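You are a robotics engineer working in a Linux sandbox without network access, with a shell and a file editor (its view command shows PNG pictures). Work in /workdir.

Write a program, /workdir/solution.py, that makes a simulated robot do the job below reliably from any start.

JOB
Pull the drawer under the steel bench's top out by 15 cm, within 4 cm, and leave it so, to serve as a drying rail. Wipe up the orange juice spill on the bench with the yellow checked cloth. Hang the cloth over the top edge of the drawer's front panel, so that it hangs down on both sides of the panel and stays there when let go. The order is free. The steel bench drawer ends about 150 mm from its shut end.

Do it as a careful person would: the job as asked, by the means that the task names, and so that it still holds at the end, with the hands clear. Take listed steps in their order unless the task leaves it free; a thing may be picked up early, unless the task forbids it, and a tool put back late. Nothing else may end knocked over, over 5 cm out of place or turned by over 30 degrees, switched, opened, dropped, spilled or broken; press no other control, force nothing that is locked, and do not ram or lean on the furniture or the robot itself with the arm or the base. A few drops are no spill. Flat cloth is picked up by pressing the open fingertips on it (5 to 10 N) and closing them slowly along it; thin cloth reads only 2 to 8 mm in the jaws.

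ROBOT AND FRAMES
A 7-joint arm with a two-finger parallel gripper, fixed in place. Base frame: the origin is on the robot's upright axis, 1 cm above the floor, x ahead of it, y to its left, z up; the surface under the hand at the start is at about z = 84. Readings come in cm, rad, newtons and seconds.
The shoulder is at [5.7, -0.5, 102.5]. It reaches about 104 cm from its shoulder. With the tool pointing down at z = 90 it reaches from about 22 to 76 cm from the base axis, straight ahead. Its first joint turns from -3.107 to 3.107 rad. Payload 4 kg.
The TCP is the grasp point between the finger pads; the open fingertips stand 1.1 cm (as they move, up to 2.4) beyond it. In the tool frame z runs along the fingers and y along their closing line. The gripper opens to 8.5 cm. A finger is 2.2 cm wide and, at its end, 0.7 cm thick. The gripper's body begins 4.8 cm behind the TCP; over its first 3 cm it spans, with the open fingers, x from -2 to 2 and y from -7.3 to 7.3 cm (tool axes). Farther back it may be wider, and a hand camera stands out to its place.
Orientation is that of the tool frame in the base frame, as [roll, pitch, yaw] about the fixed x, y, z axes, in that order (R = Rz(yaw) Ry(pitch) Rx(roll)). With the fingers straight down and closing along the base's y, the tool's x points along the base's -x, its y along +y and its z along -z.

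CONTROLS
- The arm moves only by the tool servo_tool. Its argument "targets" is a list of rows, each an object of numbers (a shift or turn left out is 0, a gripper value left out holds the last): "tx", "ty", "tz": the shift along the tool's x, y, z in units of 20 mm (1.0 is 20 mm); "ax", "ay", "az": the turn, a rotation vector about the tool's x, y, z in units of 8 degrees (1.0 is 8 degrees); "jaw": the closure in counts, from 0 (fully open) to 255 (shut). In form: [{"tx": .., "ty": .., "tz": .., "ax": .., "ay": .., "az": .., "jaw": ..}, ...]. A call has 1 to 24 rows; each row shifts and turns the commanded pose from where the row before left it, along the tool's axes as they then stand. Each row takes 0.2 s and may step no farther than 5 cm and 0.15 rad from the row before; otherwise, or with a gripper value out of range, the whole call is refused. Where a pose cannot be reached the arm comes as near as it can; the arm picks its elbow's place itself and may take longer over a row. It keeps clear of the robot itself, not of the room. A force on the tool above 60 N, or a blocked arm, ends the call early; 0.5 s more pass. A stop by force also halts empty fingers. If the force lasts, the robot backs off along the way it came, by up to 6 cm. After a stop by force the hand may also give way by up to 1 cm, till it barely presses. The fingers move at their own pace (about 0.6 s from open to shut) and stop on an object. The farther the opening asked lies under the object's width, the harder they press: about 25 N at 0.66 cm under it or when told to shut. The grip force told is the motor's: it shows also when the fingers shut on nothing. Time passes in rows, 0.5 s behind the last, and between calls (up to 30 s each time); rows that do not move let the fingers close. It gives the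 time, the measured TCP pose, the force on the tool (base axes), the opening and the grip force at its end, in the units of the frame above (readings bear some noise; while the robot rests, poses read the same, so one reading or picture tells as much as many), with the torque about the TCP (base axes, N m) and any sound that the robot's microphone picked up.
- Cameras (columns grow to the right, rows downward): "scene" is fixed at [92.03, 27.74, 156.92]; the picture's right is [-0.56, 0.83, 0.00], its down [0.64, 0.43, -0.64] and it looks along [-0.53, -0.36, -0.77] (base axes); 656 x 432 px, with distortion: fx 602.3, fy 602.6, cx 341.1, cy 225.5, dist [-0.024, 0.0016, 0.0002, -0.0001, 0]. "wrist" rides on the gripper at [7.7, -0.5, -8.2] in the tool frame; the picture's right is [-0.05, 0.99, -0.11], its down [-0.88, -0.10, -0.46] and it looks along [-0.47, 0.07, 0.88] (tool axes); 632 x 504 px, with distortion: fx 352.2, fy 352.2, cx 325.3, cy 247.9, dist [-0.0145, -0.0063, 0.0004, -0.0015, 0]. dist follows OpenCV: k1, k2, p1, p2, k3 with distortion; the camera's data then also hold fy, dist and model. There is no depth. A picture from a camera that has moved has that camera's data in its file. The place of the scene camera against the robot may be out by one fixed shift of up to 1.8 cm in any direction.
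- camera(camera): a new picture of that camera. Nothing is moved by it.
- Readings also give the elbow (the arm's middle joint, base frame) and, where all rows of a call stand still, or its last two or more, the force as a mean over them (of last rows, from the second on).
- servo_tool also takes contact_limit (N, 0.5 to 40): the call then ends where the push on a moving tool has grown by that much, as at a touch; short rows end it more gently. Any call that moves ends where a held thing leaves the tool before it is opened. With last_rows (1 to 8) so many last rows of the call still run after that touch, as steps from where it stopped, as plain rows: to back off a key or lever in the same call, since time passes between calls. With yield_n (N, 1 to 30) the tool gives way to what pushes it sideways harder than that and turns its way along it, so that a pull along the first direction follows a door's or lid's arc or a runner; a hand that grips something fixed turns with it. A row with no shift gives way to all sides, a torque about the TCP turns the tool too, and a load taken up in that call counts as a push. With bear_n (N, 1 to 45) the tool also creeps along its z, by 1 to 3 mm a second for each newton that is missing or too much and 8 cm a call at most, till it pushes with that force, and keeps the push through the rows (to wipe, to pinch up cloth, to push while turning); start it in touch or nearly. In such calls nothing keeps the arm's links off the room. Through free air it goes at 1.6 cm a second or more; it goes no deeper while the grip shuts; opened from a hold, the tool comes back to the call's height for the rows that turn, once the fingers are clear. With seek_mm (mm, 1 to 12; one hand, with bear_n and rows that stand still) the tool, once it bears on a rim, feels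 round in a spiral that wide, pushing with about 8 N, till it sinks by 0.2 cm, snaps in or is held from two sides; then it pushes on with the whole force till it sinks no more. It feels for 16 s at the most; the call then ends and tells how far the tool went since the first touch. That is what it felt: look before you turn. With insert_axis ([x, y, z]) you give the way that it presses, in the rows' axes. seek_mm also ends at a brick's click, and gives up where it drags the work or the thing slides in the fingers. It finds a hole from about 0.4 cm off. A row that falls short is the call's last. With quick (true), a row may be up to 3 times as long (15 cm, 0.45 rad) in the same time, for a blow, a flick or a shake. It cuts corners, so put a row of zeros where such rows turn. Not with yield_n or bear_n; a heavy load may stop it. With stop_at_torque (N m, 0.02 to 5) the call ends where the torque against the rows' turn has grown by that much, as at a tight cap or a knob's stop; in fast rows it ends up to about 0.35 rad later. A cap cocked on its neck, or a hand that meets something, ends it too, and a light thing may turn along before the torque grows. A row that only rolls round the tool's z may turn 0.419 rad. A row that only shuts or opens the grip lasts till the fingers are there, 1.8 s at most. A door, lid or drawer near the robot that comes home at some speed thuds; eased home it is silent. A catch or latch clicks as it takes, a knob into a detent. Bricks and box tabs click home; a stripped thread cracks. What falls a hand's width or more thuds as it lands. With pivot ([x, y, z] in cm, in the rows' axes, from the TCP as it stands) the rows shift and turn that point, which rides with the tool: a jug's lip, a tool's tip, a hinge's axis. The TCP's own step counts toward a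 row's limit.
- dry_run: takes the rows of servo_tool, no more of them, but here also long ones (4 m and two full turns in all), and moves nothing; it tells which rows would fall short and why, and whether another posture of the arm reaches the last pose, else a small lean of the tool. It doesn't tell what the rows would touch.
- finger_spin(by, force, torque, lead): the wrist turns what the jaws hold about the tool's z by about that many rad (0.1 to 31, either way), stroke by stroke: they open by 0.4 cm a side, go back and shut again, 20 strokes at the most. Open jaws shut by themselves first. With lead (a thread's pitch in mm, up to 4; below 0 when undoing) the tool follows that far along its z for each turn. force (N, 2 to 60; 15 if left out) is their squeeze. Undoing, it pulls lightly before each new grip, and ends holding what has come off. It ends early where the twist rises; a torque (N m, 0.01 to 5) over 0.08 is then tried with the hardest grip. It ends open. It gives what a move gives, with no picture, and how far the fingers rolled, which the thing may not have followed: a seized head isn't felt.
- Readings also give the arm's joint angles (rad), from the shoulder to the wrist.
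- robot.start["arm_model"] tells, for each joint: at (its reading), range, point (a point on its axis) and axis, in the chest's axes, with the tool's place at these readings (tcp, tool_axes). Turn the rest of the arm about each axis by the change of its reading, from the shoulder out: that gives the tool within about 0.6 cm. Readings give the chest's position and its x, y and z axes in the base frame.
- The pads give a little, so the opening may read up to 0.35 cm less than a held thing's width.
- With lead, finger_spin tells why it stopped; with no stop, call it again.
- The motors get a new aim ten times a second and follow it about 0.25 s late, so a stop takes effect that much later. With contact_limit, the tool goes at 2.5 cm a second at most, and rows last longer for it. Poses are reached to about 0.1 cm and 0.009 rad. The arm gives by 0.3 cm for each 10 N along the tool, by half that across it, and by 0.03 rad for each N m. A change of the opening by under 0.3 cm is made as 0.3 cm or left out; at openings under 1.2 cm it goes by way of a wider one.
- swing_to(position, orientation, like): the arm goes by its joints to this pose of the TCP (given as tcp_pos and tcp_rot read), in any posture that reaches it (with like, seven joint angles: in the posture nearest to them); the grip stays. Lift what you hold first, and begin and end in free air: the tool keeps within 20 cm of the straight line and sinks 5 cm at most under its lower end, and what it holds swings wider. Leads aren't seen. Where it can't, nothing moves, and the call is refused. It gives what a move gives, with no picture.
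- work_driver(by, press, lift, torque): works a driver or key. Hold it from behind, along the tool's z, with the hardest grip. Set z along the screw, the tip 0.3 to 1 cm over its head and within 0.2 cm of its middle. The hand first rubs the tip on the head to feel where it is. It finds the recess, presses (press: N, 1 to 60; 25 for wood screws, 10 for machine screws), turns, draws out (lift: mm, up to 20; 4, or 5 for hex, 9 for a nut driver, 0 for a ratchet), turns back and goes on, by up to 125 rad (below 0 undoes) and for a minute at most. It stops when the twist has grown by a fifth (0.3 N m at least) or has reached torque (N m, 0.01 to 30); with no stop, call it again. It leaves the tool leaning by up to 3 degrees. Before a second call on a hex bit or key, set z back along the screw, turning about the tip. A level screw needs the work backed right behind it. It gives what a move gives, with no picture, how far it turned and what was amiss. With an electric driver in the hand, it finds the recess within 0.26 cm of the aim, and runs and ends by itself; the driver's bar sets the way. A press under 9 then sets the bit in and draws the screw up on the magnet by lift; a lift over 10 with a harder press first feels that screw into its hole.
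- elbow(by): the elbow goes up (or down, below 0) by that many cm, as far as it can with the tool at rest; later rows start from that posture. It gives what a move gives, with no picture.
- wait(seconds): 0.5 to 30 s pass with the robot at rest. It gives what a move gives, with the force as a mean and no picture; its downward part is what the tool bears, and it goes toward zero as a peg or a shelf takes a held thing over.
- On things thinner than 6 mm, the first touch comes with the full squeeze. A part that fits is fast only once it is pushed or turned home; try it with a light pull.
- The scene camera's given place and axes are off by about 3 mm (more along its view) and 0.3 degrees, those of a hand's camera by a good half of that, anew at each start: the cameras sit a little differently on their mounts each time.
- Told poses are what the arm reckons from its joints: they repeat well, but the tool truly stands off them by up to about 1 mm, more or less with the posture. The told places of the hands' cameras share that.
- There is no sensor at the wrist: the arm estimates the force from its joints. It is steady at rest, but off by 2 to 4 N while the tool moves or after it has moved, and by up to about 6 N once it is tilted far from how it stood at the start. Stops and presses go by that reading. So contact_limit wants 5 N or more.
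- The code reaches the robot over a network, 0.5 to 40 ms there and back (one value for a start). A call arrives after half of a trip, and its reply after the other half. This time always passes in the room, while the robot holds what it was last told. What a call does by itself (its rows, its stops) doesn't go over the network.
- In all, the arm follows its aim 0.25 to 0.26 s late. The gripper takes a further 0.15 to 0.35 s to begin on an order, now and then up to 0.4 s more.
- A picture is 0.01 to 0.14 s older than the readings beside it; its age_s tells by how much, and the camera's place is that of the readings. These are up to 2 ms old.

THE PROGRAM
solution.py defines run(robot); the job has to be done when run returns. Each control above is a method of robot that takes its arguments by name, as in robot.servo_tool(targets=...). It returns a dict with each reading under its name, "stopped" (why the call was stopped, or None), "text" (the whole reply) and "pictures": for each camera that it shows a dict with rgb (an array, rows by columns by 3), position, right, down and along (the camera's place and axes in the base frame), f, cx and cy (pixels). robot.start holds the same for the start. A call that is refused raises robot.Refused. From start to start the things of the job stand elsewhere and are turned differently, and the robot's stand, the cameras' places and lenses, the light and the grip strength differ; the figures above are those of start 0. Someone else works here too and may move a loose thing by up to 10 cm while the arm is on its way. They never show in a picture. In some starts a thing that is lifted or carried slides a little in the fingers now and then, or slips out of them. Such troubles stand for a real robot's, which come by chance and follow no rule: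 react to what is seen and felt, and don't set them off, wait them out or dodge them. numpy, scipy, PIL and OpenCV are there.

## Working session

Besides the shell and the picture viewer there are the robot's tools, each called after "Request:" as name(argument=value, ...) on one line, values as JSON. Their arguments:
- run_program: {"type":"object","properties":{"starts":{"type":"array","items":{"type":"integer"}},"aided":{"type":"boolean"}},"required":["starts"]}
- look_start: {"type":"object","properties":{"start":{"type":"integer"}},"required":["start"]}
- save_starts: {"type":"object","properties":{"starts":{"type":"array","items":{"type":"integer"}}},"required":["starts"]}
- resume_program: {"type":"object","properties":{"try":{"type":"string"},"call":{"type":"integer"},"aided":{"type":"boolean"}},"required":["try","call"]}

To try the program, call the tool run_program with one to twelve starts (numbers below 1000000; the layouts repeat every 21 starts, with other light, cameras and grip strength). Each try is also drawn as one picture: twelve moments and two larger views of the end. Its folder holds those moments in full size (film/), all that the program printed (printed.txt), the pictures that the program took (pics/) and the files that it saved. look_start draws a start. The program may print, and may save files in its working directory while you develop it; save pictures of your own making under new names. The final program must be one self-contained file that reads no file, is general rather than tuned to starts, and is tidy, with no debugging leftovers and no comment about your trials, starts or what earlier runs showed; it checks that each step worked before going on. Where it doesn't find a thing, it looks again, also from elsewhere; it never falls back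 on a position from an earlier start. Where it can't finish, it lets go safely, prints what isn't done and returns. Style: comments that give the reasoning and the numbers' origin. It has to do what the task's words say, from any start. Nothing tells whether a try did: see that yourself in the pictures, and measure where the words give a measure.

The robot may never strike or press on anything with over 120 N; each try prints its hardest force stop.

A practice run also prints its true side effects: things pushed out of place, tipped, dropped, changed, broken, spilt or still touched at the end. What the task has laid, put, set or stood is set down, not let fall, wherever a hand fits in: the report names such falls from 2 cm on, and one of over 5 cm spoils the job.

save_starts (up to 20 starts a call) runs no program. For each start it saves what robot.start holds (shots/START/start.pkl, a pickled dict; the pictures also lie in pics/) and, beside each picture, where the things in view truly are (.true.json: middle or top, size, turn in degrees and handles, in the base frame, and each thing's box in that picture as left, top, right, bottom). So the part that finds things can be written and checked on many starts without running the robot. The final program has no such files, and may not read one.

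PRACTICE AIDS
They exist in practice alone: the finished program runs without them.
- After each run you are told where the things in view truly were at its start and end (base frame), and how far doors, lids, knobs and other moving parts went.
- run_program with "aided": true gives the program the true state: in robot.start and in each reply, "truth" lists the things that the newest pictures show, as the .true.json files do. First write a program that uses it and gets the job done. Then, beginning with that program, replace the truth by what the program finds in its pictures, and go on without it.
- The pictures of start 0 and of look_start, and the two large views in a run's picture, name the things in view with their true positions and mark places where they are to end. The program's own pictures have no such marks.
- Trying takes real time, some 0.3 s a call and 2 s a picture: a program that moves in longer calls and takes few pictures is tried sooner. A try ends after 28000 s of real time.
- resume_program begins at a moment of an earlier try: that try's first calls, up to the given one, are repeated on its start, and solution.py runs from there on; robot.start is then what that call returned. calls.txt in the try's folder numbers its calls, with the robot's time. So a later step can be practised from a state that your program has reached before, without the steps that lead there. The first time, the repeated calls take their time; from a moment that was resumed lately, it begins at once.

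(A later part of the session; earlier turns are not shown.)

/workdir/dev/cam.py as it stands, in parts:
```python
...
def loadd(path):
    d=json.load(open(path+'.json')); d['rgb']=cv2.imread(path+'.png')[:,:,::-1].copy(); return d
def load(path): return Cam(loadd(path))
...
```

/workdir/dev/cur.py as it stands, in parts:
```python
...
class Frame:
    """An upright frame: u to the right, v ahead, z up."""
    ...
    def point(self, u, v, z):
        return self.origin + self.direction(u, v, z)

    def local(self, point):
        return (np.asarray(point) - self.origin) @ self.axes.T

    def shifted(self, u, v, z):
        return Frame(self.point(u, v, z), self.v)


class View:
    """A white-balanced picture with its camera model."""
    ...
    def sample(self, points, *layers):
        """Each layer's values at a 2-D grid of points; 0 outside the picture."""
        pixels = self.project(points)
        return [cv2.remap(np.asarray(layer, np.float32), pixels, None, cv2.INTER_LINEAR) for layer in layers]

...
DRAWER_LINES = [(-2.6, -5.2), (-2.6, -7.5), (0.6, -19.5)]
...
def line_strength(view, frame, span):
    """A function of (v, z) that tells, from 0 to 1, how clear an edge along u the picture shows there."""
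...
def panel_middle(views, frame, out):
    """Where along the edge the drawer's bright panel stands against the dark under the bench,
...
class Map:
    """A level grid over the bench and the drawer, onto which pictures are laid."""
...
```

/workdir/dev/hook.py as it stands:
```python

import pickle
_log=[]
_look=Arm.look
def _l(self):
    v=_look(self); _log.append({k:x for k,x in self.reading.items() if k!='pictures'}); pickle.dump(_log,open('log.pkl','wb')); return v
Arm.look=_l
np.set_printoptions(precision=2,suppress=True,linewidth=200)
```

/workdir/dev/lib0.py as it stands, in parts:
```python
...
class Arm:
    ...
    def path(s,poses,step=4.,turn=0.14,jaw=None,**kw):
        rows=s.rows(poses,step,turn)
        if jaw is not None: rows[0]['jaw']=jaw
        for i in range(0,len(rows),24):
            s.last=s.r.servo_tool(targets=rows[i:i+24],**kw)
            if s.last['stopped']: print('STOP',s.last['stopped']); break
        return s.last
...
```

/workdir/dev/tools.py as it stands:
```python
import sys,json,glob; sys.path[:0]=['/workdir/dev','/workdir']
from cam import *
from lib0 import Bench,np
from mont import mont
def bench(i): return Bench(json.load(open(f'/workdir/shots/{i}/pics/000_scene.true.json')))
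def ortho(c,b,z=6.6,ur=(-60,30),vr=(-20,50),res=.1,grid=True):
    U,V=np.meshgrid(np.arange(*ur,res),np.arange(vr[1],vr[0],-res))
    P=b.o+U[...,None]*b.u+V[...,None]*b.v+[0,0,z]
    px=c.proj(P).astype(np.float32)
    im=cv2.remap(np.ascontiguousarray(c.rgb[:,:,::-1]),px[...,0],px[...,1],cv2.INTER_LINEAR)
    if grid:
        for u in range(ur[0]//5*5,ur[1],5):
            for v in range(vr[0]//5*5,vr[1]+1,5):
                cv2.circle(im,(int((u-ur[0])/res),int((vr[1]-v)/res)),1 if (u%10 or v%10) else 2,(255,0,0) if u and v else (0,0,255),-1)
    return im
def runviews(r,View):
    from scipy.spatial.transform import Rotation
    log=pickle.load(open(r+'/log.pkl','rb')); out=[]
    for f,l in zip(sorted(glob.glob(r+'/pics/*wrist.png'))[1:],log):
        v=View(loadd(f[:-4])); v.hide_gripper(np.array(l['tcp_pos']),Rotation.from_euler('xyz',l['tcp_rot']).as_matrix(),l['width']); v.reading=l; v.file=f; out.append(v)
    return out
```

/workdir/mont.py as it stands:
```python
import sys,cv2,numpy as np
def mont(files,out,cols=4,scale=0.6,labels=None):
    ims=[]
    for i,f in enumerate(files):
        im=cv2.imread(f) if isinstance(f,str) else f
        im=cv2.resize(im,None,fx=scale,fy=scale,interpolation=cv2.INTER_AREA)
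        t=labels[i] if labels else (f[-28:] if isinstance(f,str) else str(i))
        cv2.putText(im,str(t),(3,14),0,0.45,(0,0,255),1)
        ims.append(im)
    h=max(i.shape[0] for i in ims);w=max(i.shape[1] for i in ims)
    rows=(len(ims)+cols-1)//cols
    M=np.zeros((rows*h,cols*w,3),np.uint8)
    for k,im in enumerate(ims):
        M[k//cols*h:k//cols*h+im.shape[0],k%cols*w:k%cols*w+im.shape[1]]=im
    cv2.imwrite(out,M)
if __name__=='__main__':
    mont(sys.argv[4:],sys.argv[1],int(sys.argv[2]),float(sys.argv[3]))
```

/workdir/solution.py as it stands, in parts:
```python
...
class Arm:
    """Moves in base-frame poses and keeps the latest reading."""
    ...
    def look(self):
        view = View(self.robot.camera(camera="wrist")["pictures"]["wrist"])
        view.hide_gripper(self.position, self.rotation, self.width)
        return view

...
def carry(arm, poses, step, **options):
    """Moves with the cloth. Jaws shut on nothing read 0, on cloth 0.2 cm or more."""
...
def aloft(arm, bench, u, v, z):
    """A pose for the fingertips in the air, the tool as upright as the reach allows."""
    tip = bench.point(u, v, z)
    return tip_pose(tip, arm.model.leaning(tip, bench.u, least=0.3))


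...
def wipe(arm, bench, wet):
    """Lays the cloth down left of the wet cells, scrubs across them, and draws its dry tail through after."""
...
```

View /workdir/m1.png

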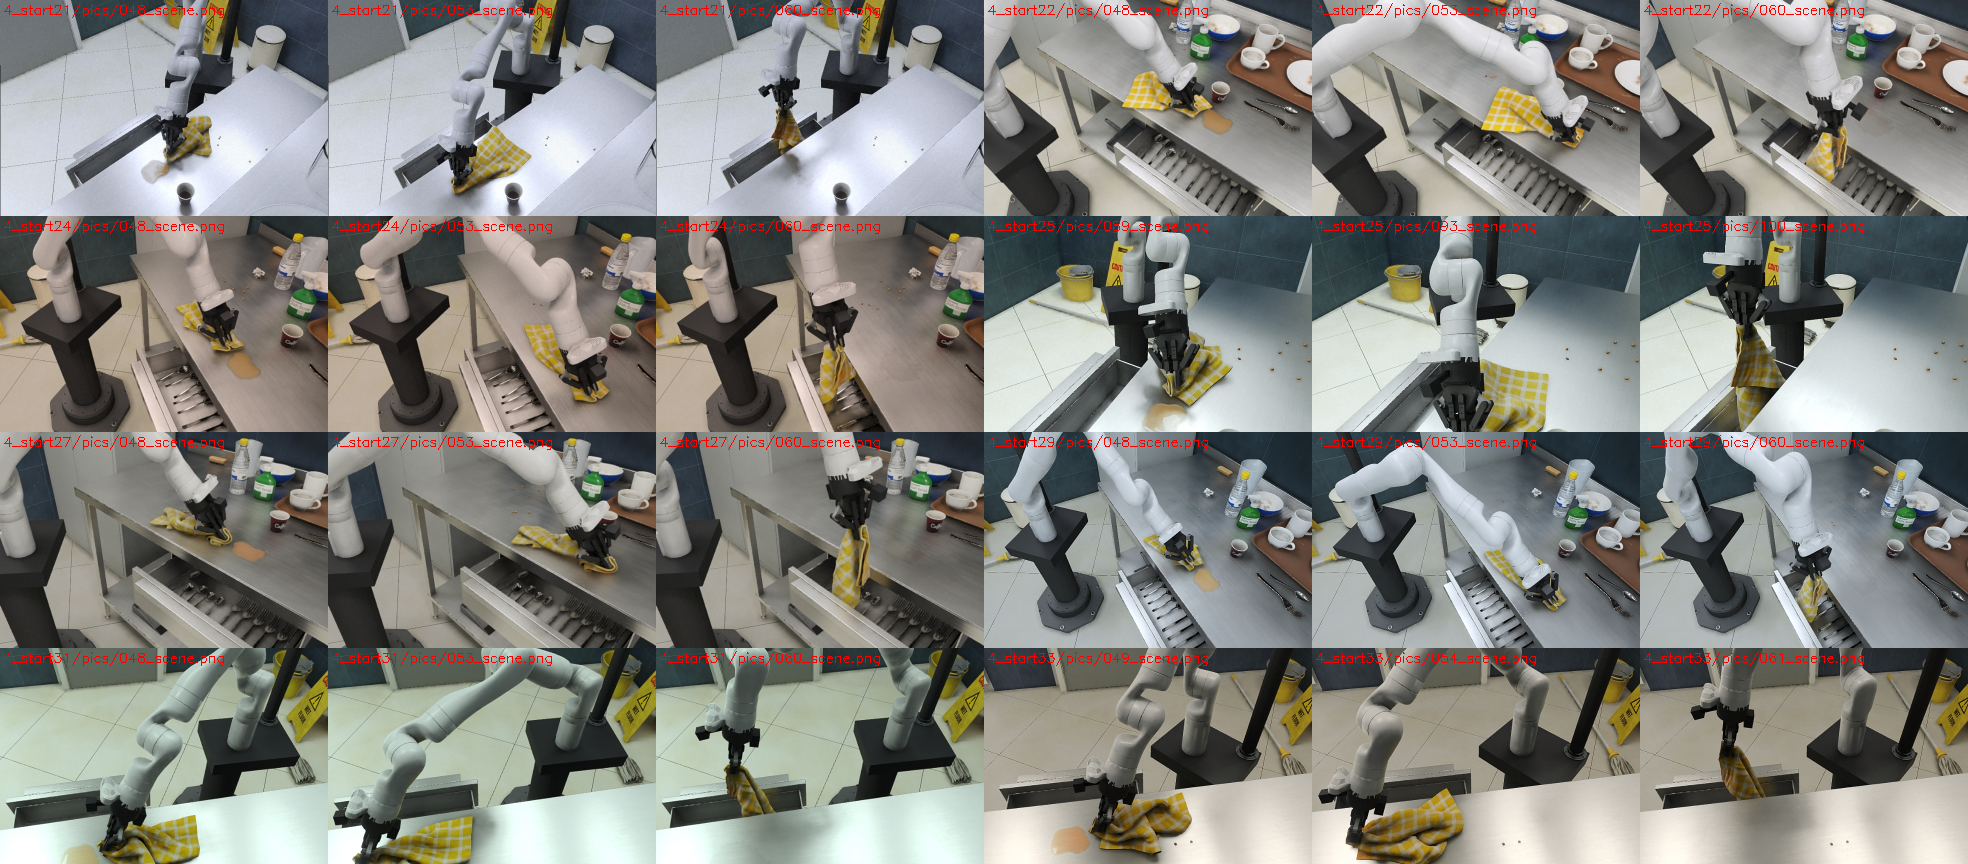

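```bash
cd /workdir && cat > dev/t10.py <<'E'
import sys; sys.path.insert(0,'dev')
from tools import *
from cur import *
np.set_printoptions(precision=1,suppress=True,linewidth=200)
for i in range(20):
    b=bench(i); T=Frame(b.o,b.v).shifted(0,2.5,6.6); seen={}
    for f in glob.glob(f'shots/{i}/pics/*.true.json')+glob.glob(f'shots/{i+21}/pics/*.true.json'):
        d=json.load(open(f)); d=d if isinstance(d,list) else d['things']
        for t in d:
            p=T.local(t['centre'])
            if p[1]<33 and p[2]>-1 and 'cloth' not in t['name'] and 'crumb' not in t['name'] and -70<p[0]<35: seen[t['name']+str(p.round()//3)]=t['name'][5:]+str(p[:2])
    print(i,*seen.values())
import matplotlib; matplotlib.use('Agg')
E
python3 dev/t10.py 2>&1 | grep -v -i matplotlib; cat > dev/t11.py <<'E'
import sys; sys.path.insert(0,'dev')
from tools import *
from cur import *
np.set_printoptions(precision=2,suppress=True,linewidth=200)
for r in sorted(glob.glob(f'runs/014_*')):
    s=int(r.split('start')[1]); b=bench(s%21); T=Frame(b.o,b.v).shifted(0,2.5,6.6)
    V=runviews(r,View)[5:7]
    out = np.arange(-1, 30, 0.1)
    S=np.array([line_strength(view, T, (-17, 17))(v-out,z) for view in V for v,z in DRAWER_LINES])
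    t=S.sum(0); pk=np.nonzero(ndimage.maximum_filter1d(t,15)==t)[0]; pk=pk[np.argsort(-t[pk])][:2]
    print(s,*[f'{out[k]:.1f} {t[k]:.2f} {S[:,k]}' for k in pk])
E
python3 dev/t11.py;  python3 mont.py m1.png 4 0.75 runs/014_start25/pics/02[79]_wrist.png runs/014_start30/pics/01[02]_wrist.png runs/014_start30/pics/03[14]_wrist.png runs/014_start28/pics/03[14]_wrist.png
```

```text
0 paper cup[-1.9 27.4]
1 paper cup[-5.5 21.7]
2
3
4
5
6
7
8
9
10
11
12 paper cup[ 0.2 28.6]
13
14 paper cup[-9.4 24.5]
15
16
17 paper cup[-8.2 28.6]
18 paper cup[-6.2 23.3]
19
Traceback (most recent call last):
  File "/workdir/dev/t10.py", line 13, in <module>
21 7.2 2.50 [0.82 0.58 0.03 0.26 0.7  0.1 ] 2.9 2.28 [0.27 0.59 0.04 0.44 0.23 0.72]
22 14.1 2.66 [0.68 0.37 0.4  0.62 0.13 0.46] 8.9 2.39 [0.67 0.62 0.03 0.68 0.25 0.13]
23 13.8 2.43 [0.57 0.31 0.35 0.57 0.14 0.49] 7.2 2.40 [0.77 0.57 0.04 0.22 0.7  0.11]
24 14.5 2.88 [0.65 0.4  0.54 0.61 0.16 0.52] 3.7 2.30 [0.22 0.72 0.04 0.4  0.21 0.72]
25 14.5 2.23 [0.52 0.36 0.36 0.49 0.12 0.38] 7.9 2.17 [0.75 0.29 0.03 0.34 0.66 0.11]
26 14.3 3.00 [0.63 0.4  0.74 0.57 0.13 0.52] 3.5 2.31 [0.25 0.72 0.03 0.39 0.23 0.68]
27 14.6 2.69 [0.71 0.4  0.36 0.55 0.15 0.51] 9.2 2.59 [0.69 0.71 0.03 0.69 0.35 0.13]
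28 14.4 2.89 [0.66 0.41 0.59 0.57 0.14 0.53] 3.9 2.26 [0.26 0.75 0.03 0.31 0.24 0.67]
29 13.9 2.49 [0.57 0.37 0.44 0.55 0.11 0.46] 7.2 2.38 [0.81 0.51 0.04 0.2  0.71 0.12]
30 14.1 2.54 [0.52 0.34 0.55 0.53 0.14 0.47] 7.5 2.45 [0.8  0.54 0.04 0.23 0.71 0.14]
31 14.9 2.90 [0.63 0.44 0.81 0.53 0.12 0.36] 4.2 2.19 [0.15 0.69 0.04 0.34 0.27 0.69]
33 14.2 2.63 [0.63 0.43 0.37 0.58 0.16 0.46] 9.0 2.27 [0.57 0.49 0.03 0.7  0.37 0.12]
```

View /workdir/m1.png

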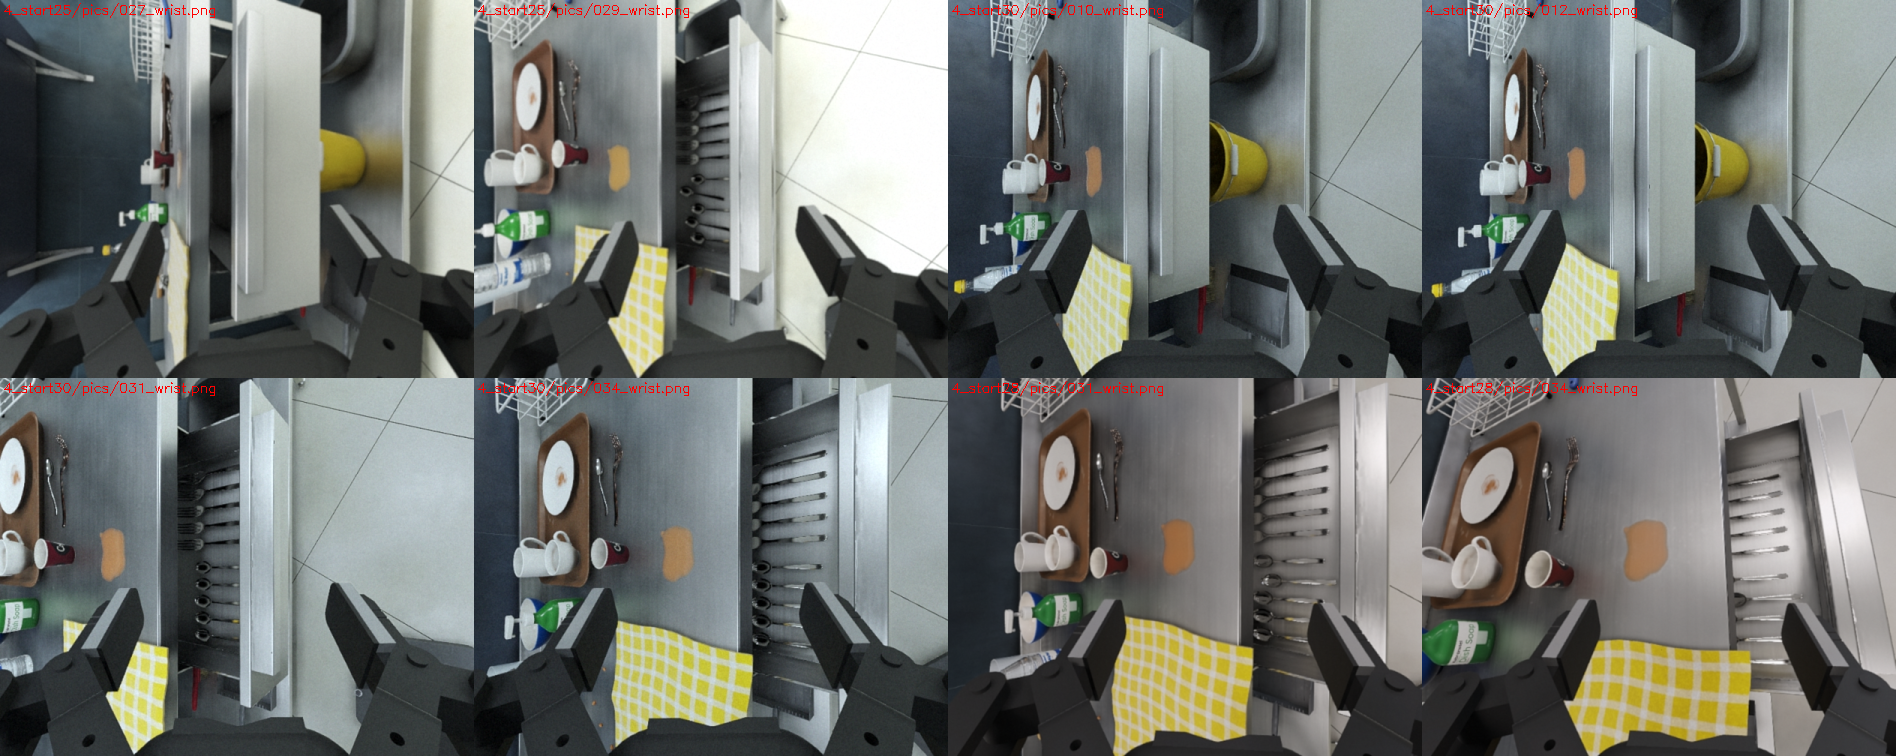

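```bash
cd /workdir && cat > dev/t11.py <<'E'
import sys; sys.path.insert(0,'dev')
from tools import *
from cur import *
np.set_printoptions(precision=2,suppress=True,linewidth=200)
true={21:14.02,22:13.93,23:14.12,24:14.45,26:14.38,27:14.22,28:14.61,29:14.04,30:14.52,31:14.91,33:14.16}
for r in sorted(glob.glob(f'runs/014_*')):
    s=int(r.split('start')[1]); b=bench(s%21); T=Frame(b.o,b.v).shifted(0,2.5,6.6)
    if s==25: continue
    V=runviews(r,View)
    out = np.arange(-1, 30, 0.1)
    TOP=[(2.5,-5.1),(-2.6,-5.2)]
    for pair in ((5,7),(-3,-2)):
        S=np.array([line_strength(V[i], T, (-17, 17))(v-out,z) for i,L in zip(pair,(TOP+DRAWER_LINES[1:],TOP)) for v,z in L])
        t=np.exp(np.log(S+.02).mean(0)); pk=np.nonzero(ndimage.maximum_filter1d(t,15)==t)[0]; pk=pk[np.argsort(-t[pk])][:2]
        print(s,true[s],*[f'{out[k]:.1f} {t[k]:.2f}' for k in pk],S[:,pk[0]])
        if len(V)<15: break
    print('    ',panel_middle([V[3]],T,0),panel_middle([V[4]],T,0))
    top=Map(T,0); w=V[7]; h,sa,va=w.sample(top.grid,w.hue,w.saturation,w.value)
    sp=(np.linalg.norm(top.uv-(-1,12),axis=2)<3); tr=(top.uv[...,1]>44)&(top.uv[...,0]>5)&(top.uv[...,0]<25)&(sa>.3)
    print('    spill',np.median(np.c_[h[sp],sa[sp],va[sp]],0),'tray',np.median(np.c_[h[tr],sa[tr],va[tr]],0))
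E
python3 dev/t11.py | sed 's/np.float64//g' | cut -c1-150
```

```text
21 14.02 14.0 0.42 -0.4 0.37 [0.59 0.34 0.21 0.29 0.65 0.5 ]
21 14.02 13.8 0.50 7.0 0.32 [0.56 0.47 0.25 0.54 0.76 0.43]
     ((-0.09999999999914877), (0.8735678195953369)) ((-0.09999999999914877), (0.8889289498329163))
    spill [39.66  0.62  0.63] tray [27.93  0.5   0.45]
22 13.93 14.1 0.58 8.8 0.32 [0.76 0.68 0.37 0.4  0.72 0.59]
22 13.93 2.1 0.25 0.8 0.24 [0.34 0.55 0.22 0.01 0.57 0.3 ]
     ((8.526512829121202e-13), (0.8651369214057922)) ((8.526512829121202e-13), (0.8871393203735352))
    spill [35.08  0.5   0.53] tray [22.99  0.48  0.27]
23 14.12 13.9 0.47 7.4 0.31 [0.41 0.5  0.28 0.31 0.7  0.63]
     ((0.10000000000085407), (0.8750267624855042)) ((0.10000000000085407), (0.7692089676856995))
    spill [30.84  0.59  0.66] tray [25.02  0.47  0.41]
24 14.45 14.6 0.53 8.7 0.32 [0.36 0.63 0.37 0.51 0.68 0.56]
24 14.45 14.4 0.48 7.4 0.31 [0.45 0.47 0.3  0.56 0.58 0.48]
     ((0.2000000000008555), (0.8698790073394775)) ((0.5000000000008598), (0.720497727394104))
    spill [34.57  0.48  0.67] tray [20.61  0.48  0.49]
26 14.38 14.3 0.56 -0.2 0.32 [0.4  0.63 0.4  0.74 0.67 0.5 ]
     ((-0.1999999999991502), (0.8786012530326843)) ((-0.09999999999914877), (0.8969442844390869))
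    spill [38.56  0.51  0.69] tray [26.9   0.41  0.52]
27 14.22 14.6 0.58 8.9 0.33 [0.69 0.71 0.4  0.36 0.65 0.66]
27 14.22 14.4 0.38 1.9 0.28 [0.37 0.35 0.23 0.36 0.48 0.43]
     ((0.2000000000008555), (0.8745103478431702)) ((0.3000000000008569), (0.7533593773841858))
    spill [25.34  0.44  0.61] tray [21.25  0.44  0.43]
28 14.61 14.3 0.63 8.5 0.31 [0.61 0.67 0.37 0.7  0.72 0.64]
     ((-0.09999999999914877), (0.8632290959358215)) ((-0.09999999999914877), (0.8870382905006409))
    spill [28.09  0.56  0.6 ] tray [25.22  0.5   0.39]
29 14.04 14.1 0.49 -0.3 0.33 [0.64 0.49 0.29 0.34 0.65 0.52]
29 14.04 13.7 0.46 5.6 0.31 [0.64 0.46 0.26 0.47 0.56 0.38]
     ((0.10000000000085407), (0.8635121583938599)) ((0.10000000000085407), (0.8894420862197876))
    spill [38.1   0.53  0.64] tray [23.47  0.45  0.38]
30 14.52 14.3 0.47 -1.0 0.33 [0.53 0.37 0.28 0.39 0.69 0.54]
     ((0.3000000000008569), (0.7594678997993469)) ((3.7000000000009052), (0.31220945715904236))
    spill [28.03  0.5   0.69] tray [24.    0.46  0.42]
31 14.91 15.0 0.57 -0.5 0.32 [0.35 0.61 0.4  0.77 0.73 0.56]
31 14.91 14.9 0.46 1.7 0.35 [0.31 0.45 0.37 0.57 0.49 0.48]
     ((0.5000000000008598), (0.8669123649597168)) ((0.40000000000085834), (0.8909172415733337))
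    spill [33.07  0.5   0.61] tray [21.82  0.48  0.37]
33 14.16 14.3 0.54 -0.1 0.31 [0.56 0.6  0.38 0.37 0.67 0.6 ]
33 14.16 14.1 0.45 7.1 0.32 [0.52 0.44 0.25 0.42 0.55 0.46]
     ((8.526512829121202e-13), (0.866460382938385)) ((8.526512829121202e-13), (0.8685175776481628))
    spill [28.16  0.59  0.65] tray [24.23  0.49  0.38]
```

```bash
cd /workdir && cat > dev/t12.py <<'E'
import sys; sys.path.insert(0,'dev')
from tools import *
from cur import *
np.set_printoptions(precision=2,suppress=True,linewidth=200)
H=[];S=[]
for i in list(range(20))+list(range(21,41)):
    b=bench(i); T=Frame(b.o,b.v).shifted(0,2.5,6.6); top=Map(T,0.3)
    for c in ('scene','wrist'):
        w=View(loadd(f'shots/{i}/pics/000_{c}')); h,sa,va=w.sample(top.grid,w.hue,w.saturation,w.value)
        cl=(np.abs(top.uv-(-31,14)).max(2)<12)&(sa>.35)&(va>.35); sp=(np.linalg.norm(top.uv-(-1,12),axis=2)<2.5)&(sa>.25)&(va>.35)
        if cl.sum()>2000: H.append(np.r_[np.percentile(h[cl],[5,50,95]),np.percentile(sa[cl],70)])
        if sp.sum()>300 and cl.sum()>2000: S.append((np.median(h[sp]),np.median(h[cl])))
H=np.array(H); print(np.sort(H[:,1]).round(),H.min(0),H.max(0)); S=np.array(S); print(np.sort(S[:,0]).round(),np.sort(S[:,1]-S[:,0]).round())
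E
python3 dev/t12.py; python3 mont.py m1.png 4 0.75 $(for s in 21 22 24 25 27 29 31 33; do ls runs/014_start$s/pics/*wrist.png | tail -n 6 | head -n 1; done)
```

```text
[48. 48. 48. 48. 48. 49. 49. 49. 49. 49. 49. 49. 49. 49. 50. 50. 50. 50. 50. 50. 50. 50. 50. 51. 51. 51. 51. 51. 51. 51. 51. 51. 51. 51. 51. 51. 51. 52. 52. 52. 52. 52. 52. 52. 52. 52. 52. 52. 52.
 52. 52. 53. 53. 53. 53. 53. 53. 53. 54. 54. 54. 54. 54. 54. 54. 54. 55. 55. 55. 55. 56. 56. 58.] [45.12 47.54 48.79  0.42] [55.95 57.82 58.76  0.92]
[24. 24. 24. 25. 25. 26. 26. 27. 27. 27. 28. 28. 28. 29. 30. 30. 30. 30. 30. 31. 31. 32. 32. 32. 32. 32. 32. 33. 33. 33. 33. 33. 33. 33. 34. 34. 34. 35. 35. 36. 36. 36. 36. 36. 37. 37. 37. 37. 37.
 37. 39. 41.] [11. 11. 13. 14. 14. 14. 14. 15. 15. 16. 16. 16. 16. 16. 17. 17. 17. 17. 17. 17. 18. 18. 18. 19. 19. 19. 19. 19. 19. 19. 19. 19. 20. 21. 22. 22. 22. 23. 23. 24. 24. 24. 24. 25. 25. 25. 25. 26. 27.
 27. 27. 28.]
```

View /workdir/m1.png

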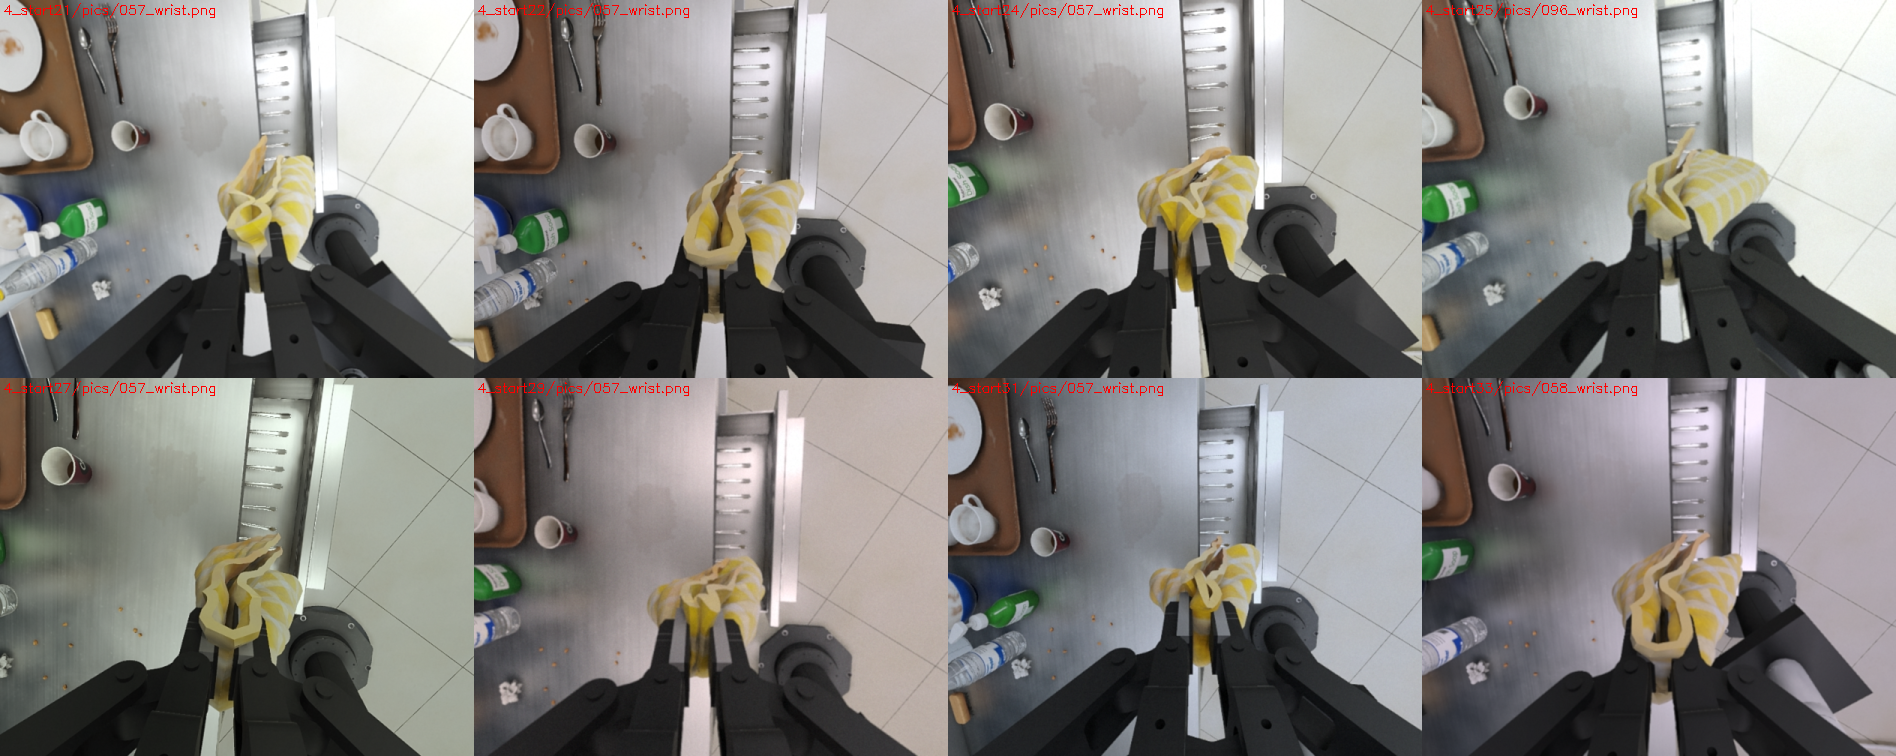

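```bash
cd /workdir && cat > dev/t13.py <<'E'
import sys; sys.path.insert(0,'dev')
from tools import *
from cur import *
ims=[];L=[]
for k in (-6,-2,-1):
  for s in (21,22,24,27,31,33):
    V=runviews(f'runs/014_start{s}',View); w=V[k]
    b=bench(s); T=Frame(b.o,b.v).shifted(0,2.5,6.6)
    g=T.point(np.arange(-12,14,.1)[None],np.arange(24,1,-.1)[:,None],0)
    im=np.dstack(w.sample(g,*w.rgb.transpose(2,0,1)[::-1])); im=(im/cv2.GaussianBlur(im,(0,0),50)-1)*2.5+.5
    ims.append((im.clip(0,1)*255).astype(np.uint8)); L.append(f"{s} {w.reading['time_s']}")
mont(ims,'m1.png',6,1,L)
E
python3 dev/t13.py
```

```text
(no output)
```

View /workdir/m1.png

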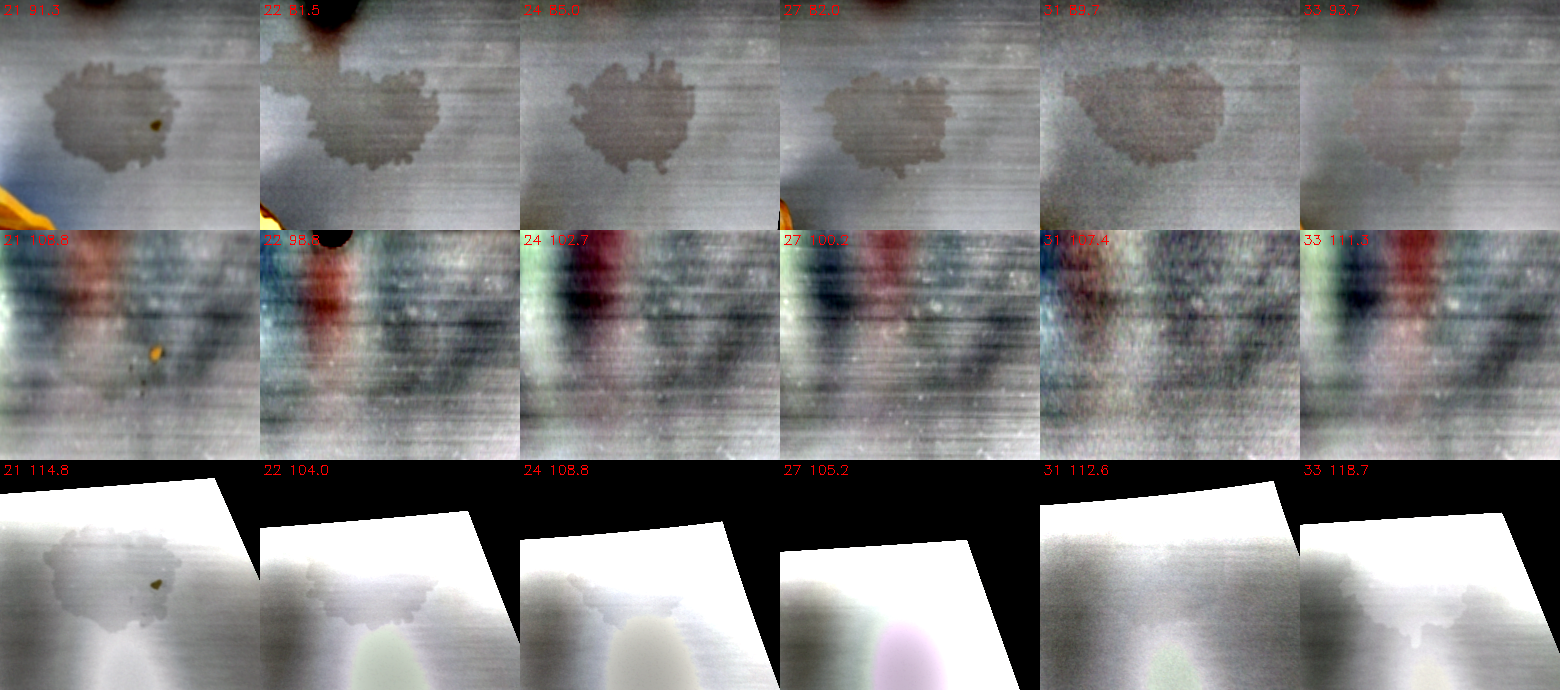

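```bash
cd /workdir && sed -n 38,50p runs/014_start24/calls.txt | tr '\n' ';'; cat > mk2.py <<'E'
import sys,glob; sys.path.insert(0,'dev')
from tools import *
b=bench(int(sys.argv[1])%21)
s=''.join(open(f).read() for f in sorted(glob.glob('src/*.py')))+open('dev/hook.py').read()
s+=f'\nb=Frame({b.o.tolist()},{b.v.tolist()}).shifted(0,2.5,6.6)\n'+open(sys.argv[2]).read()
open('solution.py','w').write(s)
E
cat >> dev/hook.py <<'E'
def both(arm):
    arm.look(); arm.robot.camera(camera='scene')
    for t in arm.reading.get('truth',[]):
        if 'cloth' in t['name']: _log[-1]['cloth']=t
E
cat > dev/e12.py <<'E'
def run(robot):
    print([k for k in robot.start])
    if 'wrist' not in robot.start.get('pictures',{}): robot.start['pictures']=robot.camera(camera='wrist')['pictures']
    arm=Arm(robot); arm.look()
    wipe(arm,b,np.array([[-6,8.6],[3.6,16.4]]))
    carry(arm,[aloft(arm,b,-11,-3.5,35)],3); arm.look()
E
python3 mk2.py 24 dev/e12.py
```

```text
38 73.3 s camera;39 78.7 s servo_tool;40 79.6 s servo_tool;41 79.6 s camera;42 79.7 s camera;43 82.7 s servo_tool;44 85.0 s servo_tool;45 85.0 s camera;46 88.2 s servo_tool;47 88.2 s camera;48 88.3 s camera;49 93.0 s servo_tool;50 93.0 s camera;
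```

Request:
resume_program(try="runs/014_start24", call=45, aided=true)

```text
start 24: the program ran to its end; ended at 101 s after 11 calls; force stops 0; side effects: cloth is still touched; picture: runs/015_start24/film.png
truly, at the start (base frame, cm): steel bench drawer middle [83.9, 2.0, 70.9], slid to 0.0 (shut 0.0, open 60.5); cleaning cloth middle [56.6, 17.9, 85.4], its own corners [[33.0, 16.7, 84.9], [57.2, -4.8, 84.9], [79.1, 18.9, 85.4], [55.0, 40.2, 85.5]], 100% lying open; bread crumb middle [58.9, 38.1, 85.4], turned 9.0 degrees; bread crumb middle [68.0, 34.4, 85.4], turned 160.0 degrees; bread crumb middle [68.7, 37.6, 85.4], turned 142.0 degrees
truly, at the end (base frame, cm): steel bench drawer middle [74.3, -8.8, 70.9], slid to 14.45 (shut 0.0, open 60.5); cleaning cloth middle [57.8, -6.8, 106.3], its own corners [[54.8, -8.5, 88.9], [61.5, -10.0, 108.4], [63.5, -10.2, 108.9], [58.5, -6.4, 89.4]], 9% lying open
truly, parts that move: steel bench drawer slides from 0 (shut) to 605 (open) mm: 0 at the start, 0 to 144.5 on the way, 144.5 at the end; pump bottle of dish soap pump slides from 0 (shut) to 13 (open) mm: -0 at the start, -0 to -0 on the way, -0 at the end
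['stopped', 'text', 'time_s', 'tcp_pos', 'tcp_rot', 'ft_force', 'ft_torque', 'width', 'finger_force', 'joint angles', 'elbow', 'chest position', 'chest axes', 'taken', 'truth', 'pictures', 'arm_model']
  carry 89.5 0.72 None
  carry 95.8 0.72 None
  carry 98.8 0.72 None
  carry 101.5 0.68 None
```

```bash
cd /workdir && cat > dev/e12b.py <<'E'
def run(robot):
    arm=Arm(robot); arm.look()
    for k in range(3):
        arm.reading=robot.wait(seconds=16.5); arm.look()
E
python3 mk2.py 24 dev/e12b.py
```

```text
(no output)
```

Request:
resume_program(try="runs/014_start24", call=45, aided=true)

```text
start 24: the program ran to its end; ended at 136 s after 7 calls; force stops 0; side effects: cloth is still touched; picture: runs/016_start24/film.png
truly, at the start (base frame, cm): steel bench drawer middle [83.9, 2.0, 70.9], slid to 0.0 (shut 0.0, open 60.5); cleaning cloth middle [56.6, 17.9, 85.4], its own corners [[33.0, 16.7, 84.9], [57.2, -4.8, 84.9], [79.1, 18.9, 85.4], [55.0, 40.2, 85.5]], 100% lying open; bread crumb middle [58.9, 38.1, 85.4], turned 9.0 degrees; bread crumb middle [68.0, 34.4, 85.4], turned 160.0 degrees; bread crumb middle [68.7, 37.6, 85.4], turned 142.0 degrees
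truly, at the end (base frame, cm): steel bench drawer middle [74.3, -8.8, 70.9], slid to 14.45 (shut 0.0, open 60.5); cleaning cloth middle [57.8, -7.5, 106.3], its own corners [[54.2, -9.7, 89.2], [60.1, -11.1, 108.6], [60.8, -13.0, 109.2], [58.0, -8.0, 89.4]], 10% lying open
truly, parts that move: steel bench drawer slides from 0 (shut) to 605 (open) mm: 0 at the start, 0 to 144.5 on the way, 144.5 at the end
```

```bash
cd /workdir && cat > dev/t13.py <<'E'
import sys; sys.path.insert(0,'dev')
from tools import *
from cur import *
ims=[];L=[]
for r,n in (('015',1),('016',4)):
  for f in sorted(glob.glob(f'runs/{r}_start24/pics/*wrist.png'))[-n:]:
    w=View(loadd(f[:-4]))
    b=bench(24); T=Frame(b.o,b.v).shifted(0,2.5,6.6)
    g=T.point(np.arange(-12,14,.1)[None],np.arange(24,1,-.1)[:,None],0)
    im=np.dstack(w.sample(g,*w.rgb.transpose(2,0,1)[::-1])); im=(im/cv2.GaussianBlur(im,(0,0),50)-1)*2.5+.5
    ims.append((im.clip(0,1)*255).astype(np.uint8)); L.append(r)
mont(ims,'m1.png',6,1,L)
log=pickle.load(open('runs/014_start21/log.pkl','rb')); b=bench(0); T=Frame(b.o,b.v).shifted(0,2.5,6.6)
print([T.local(t['centre']).round(1) for l in log[-7:] for t in l['truth'] if 'crumb' in t['name']])
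E
python3 dev/t13.py
```

```text
[]
```

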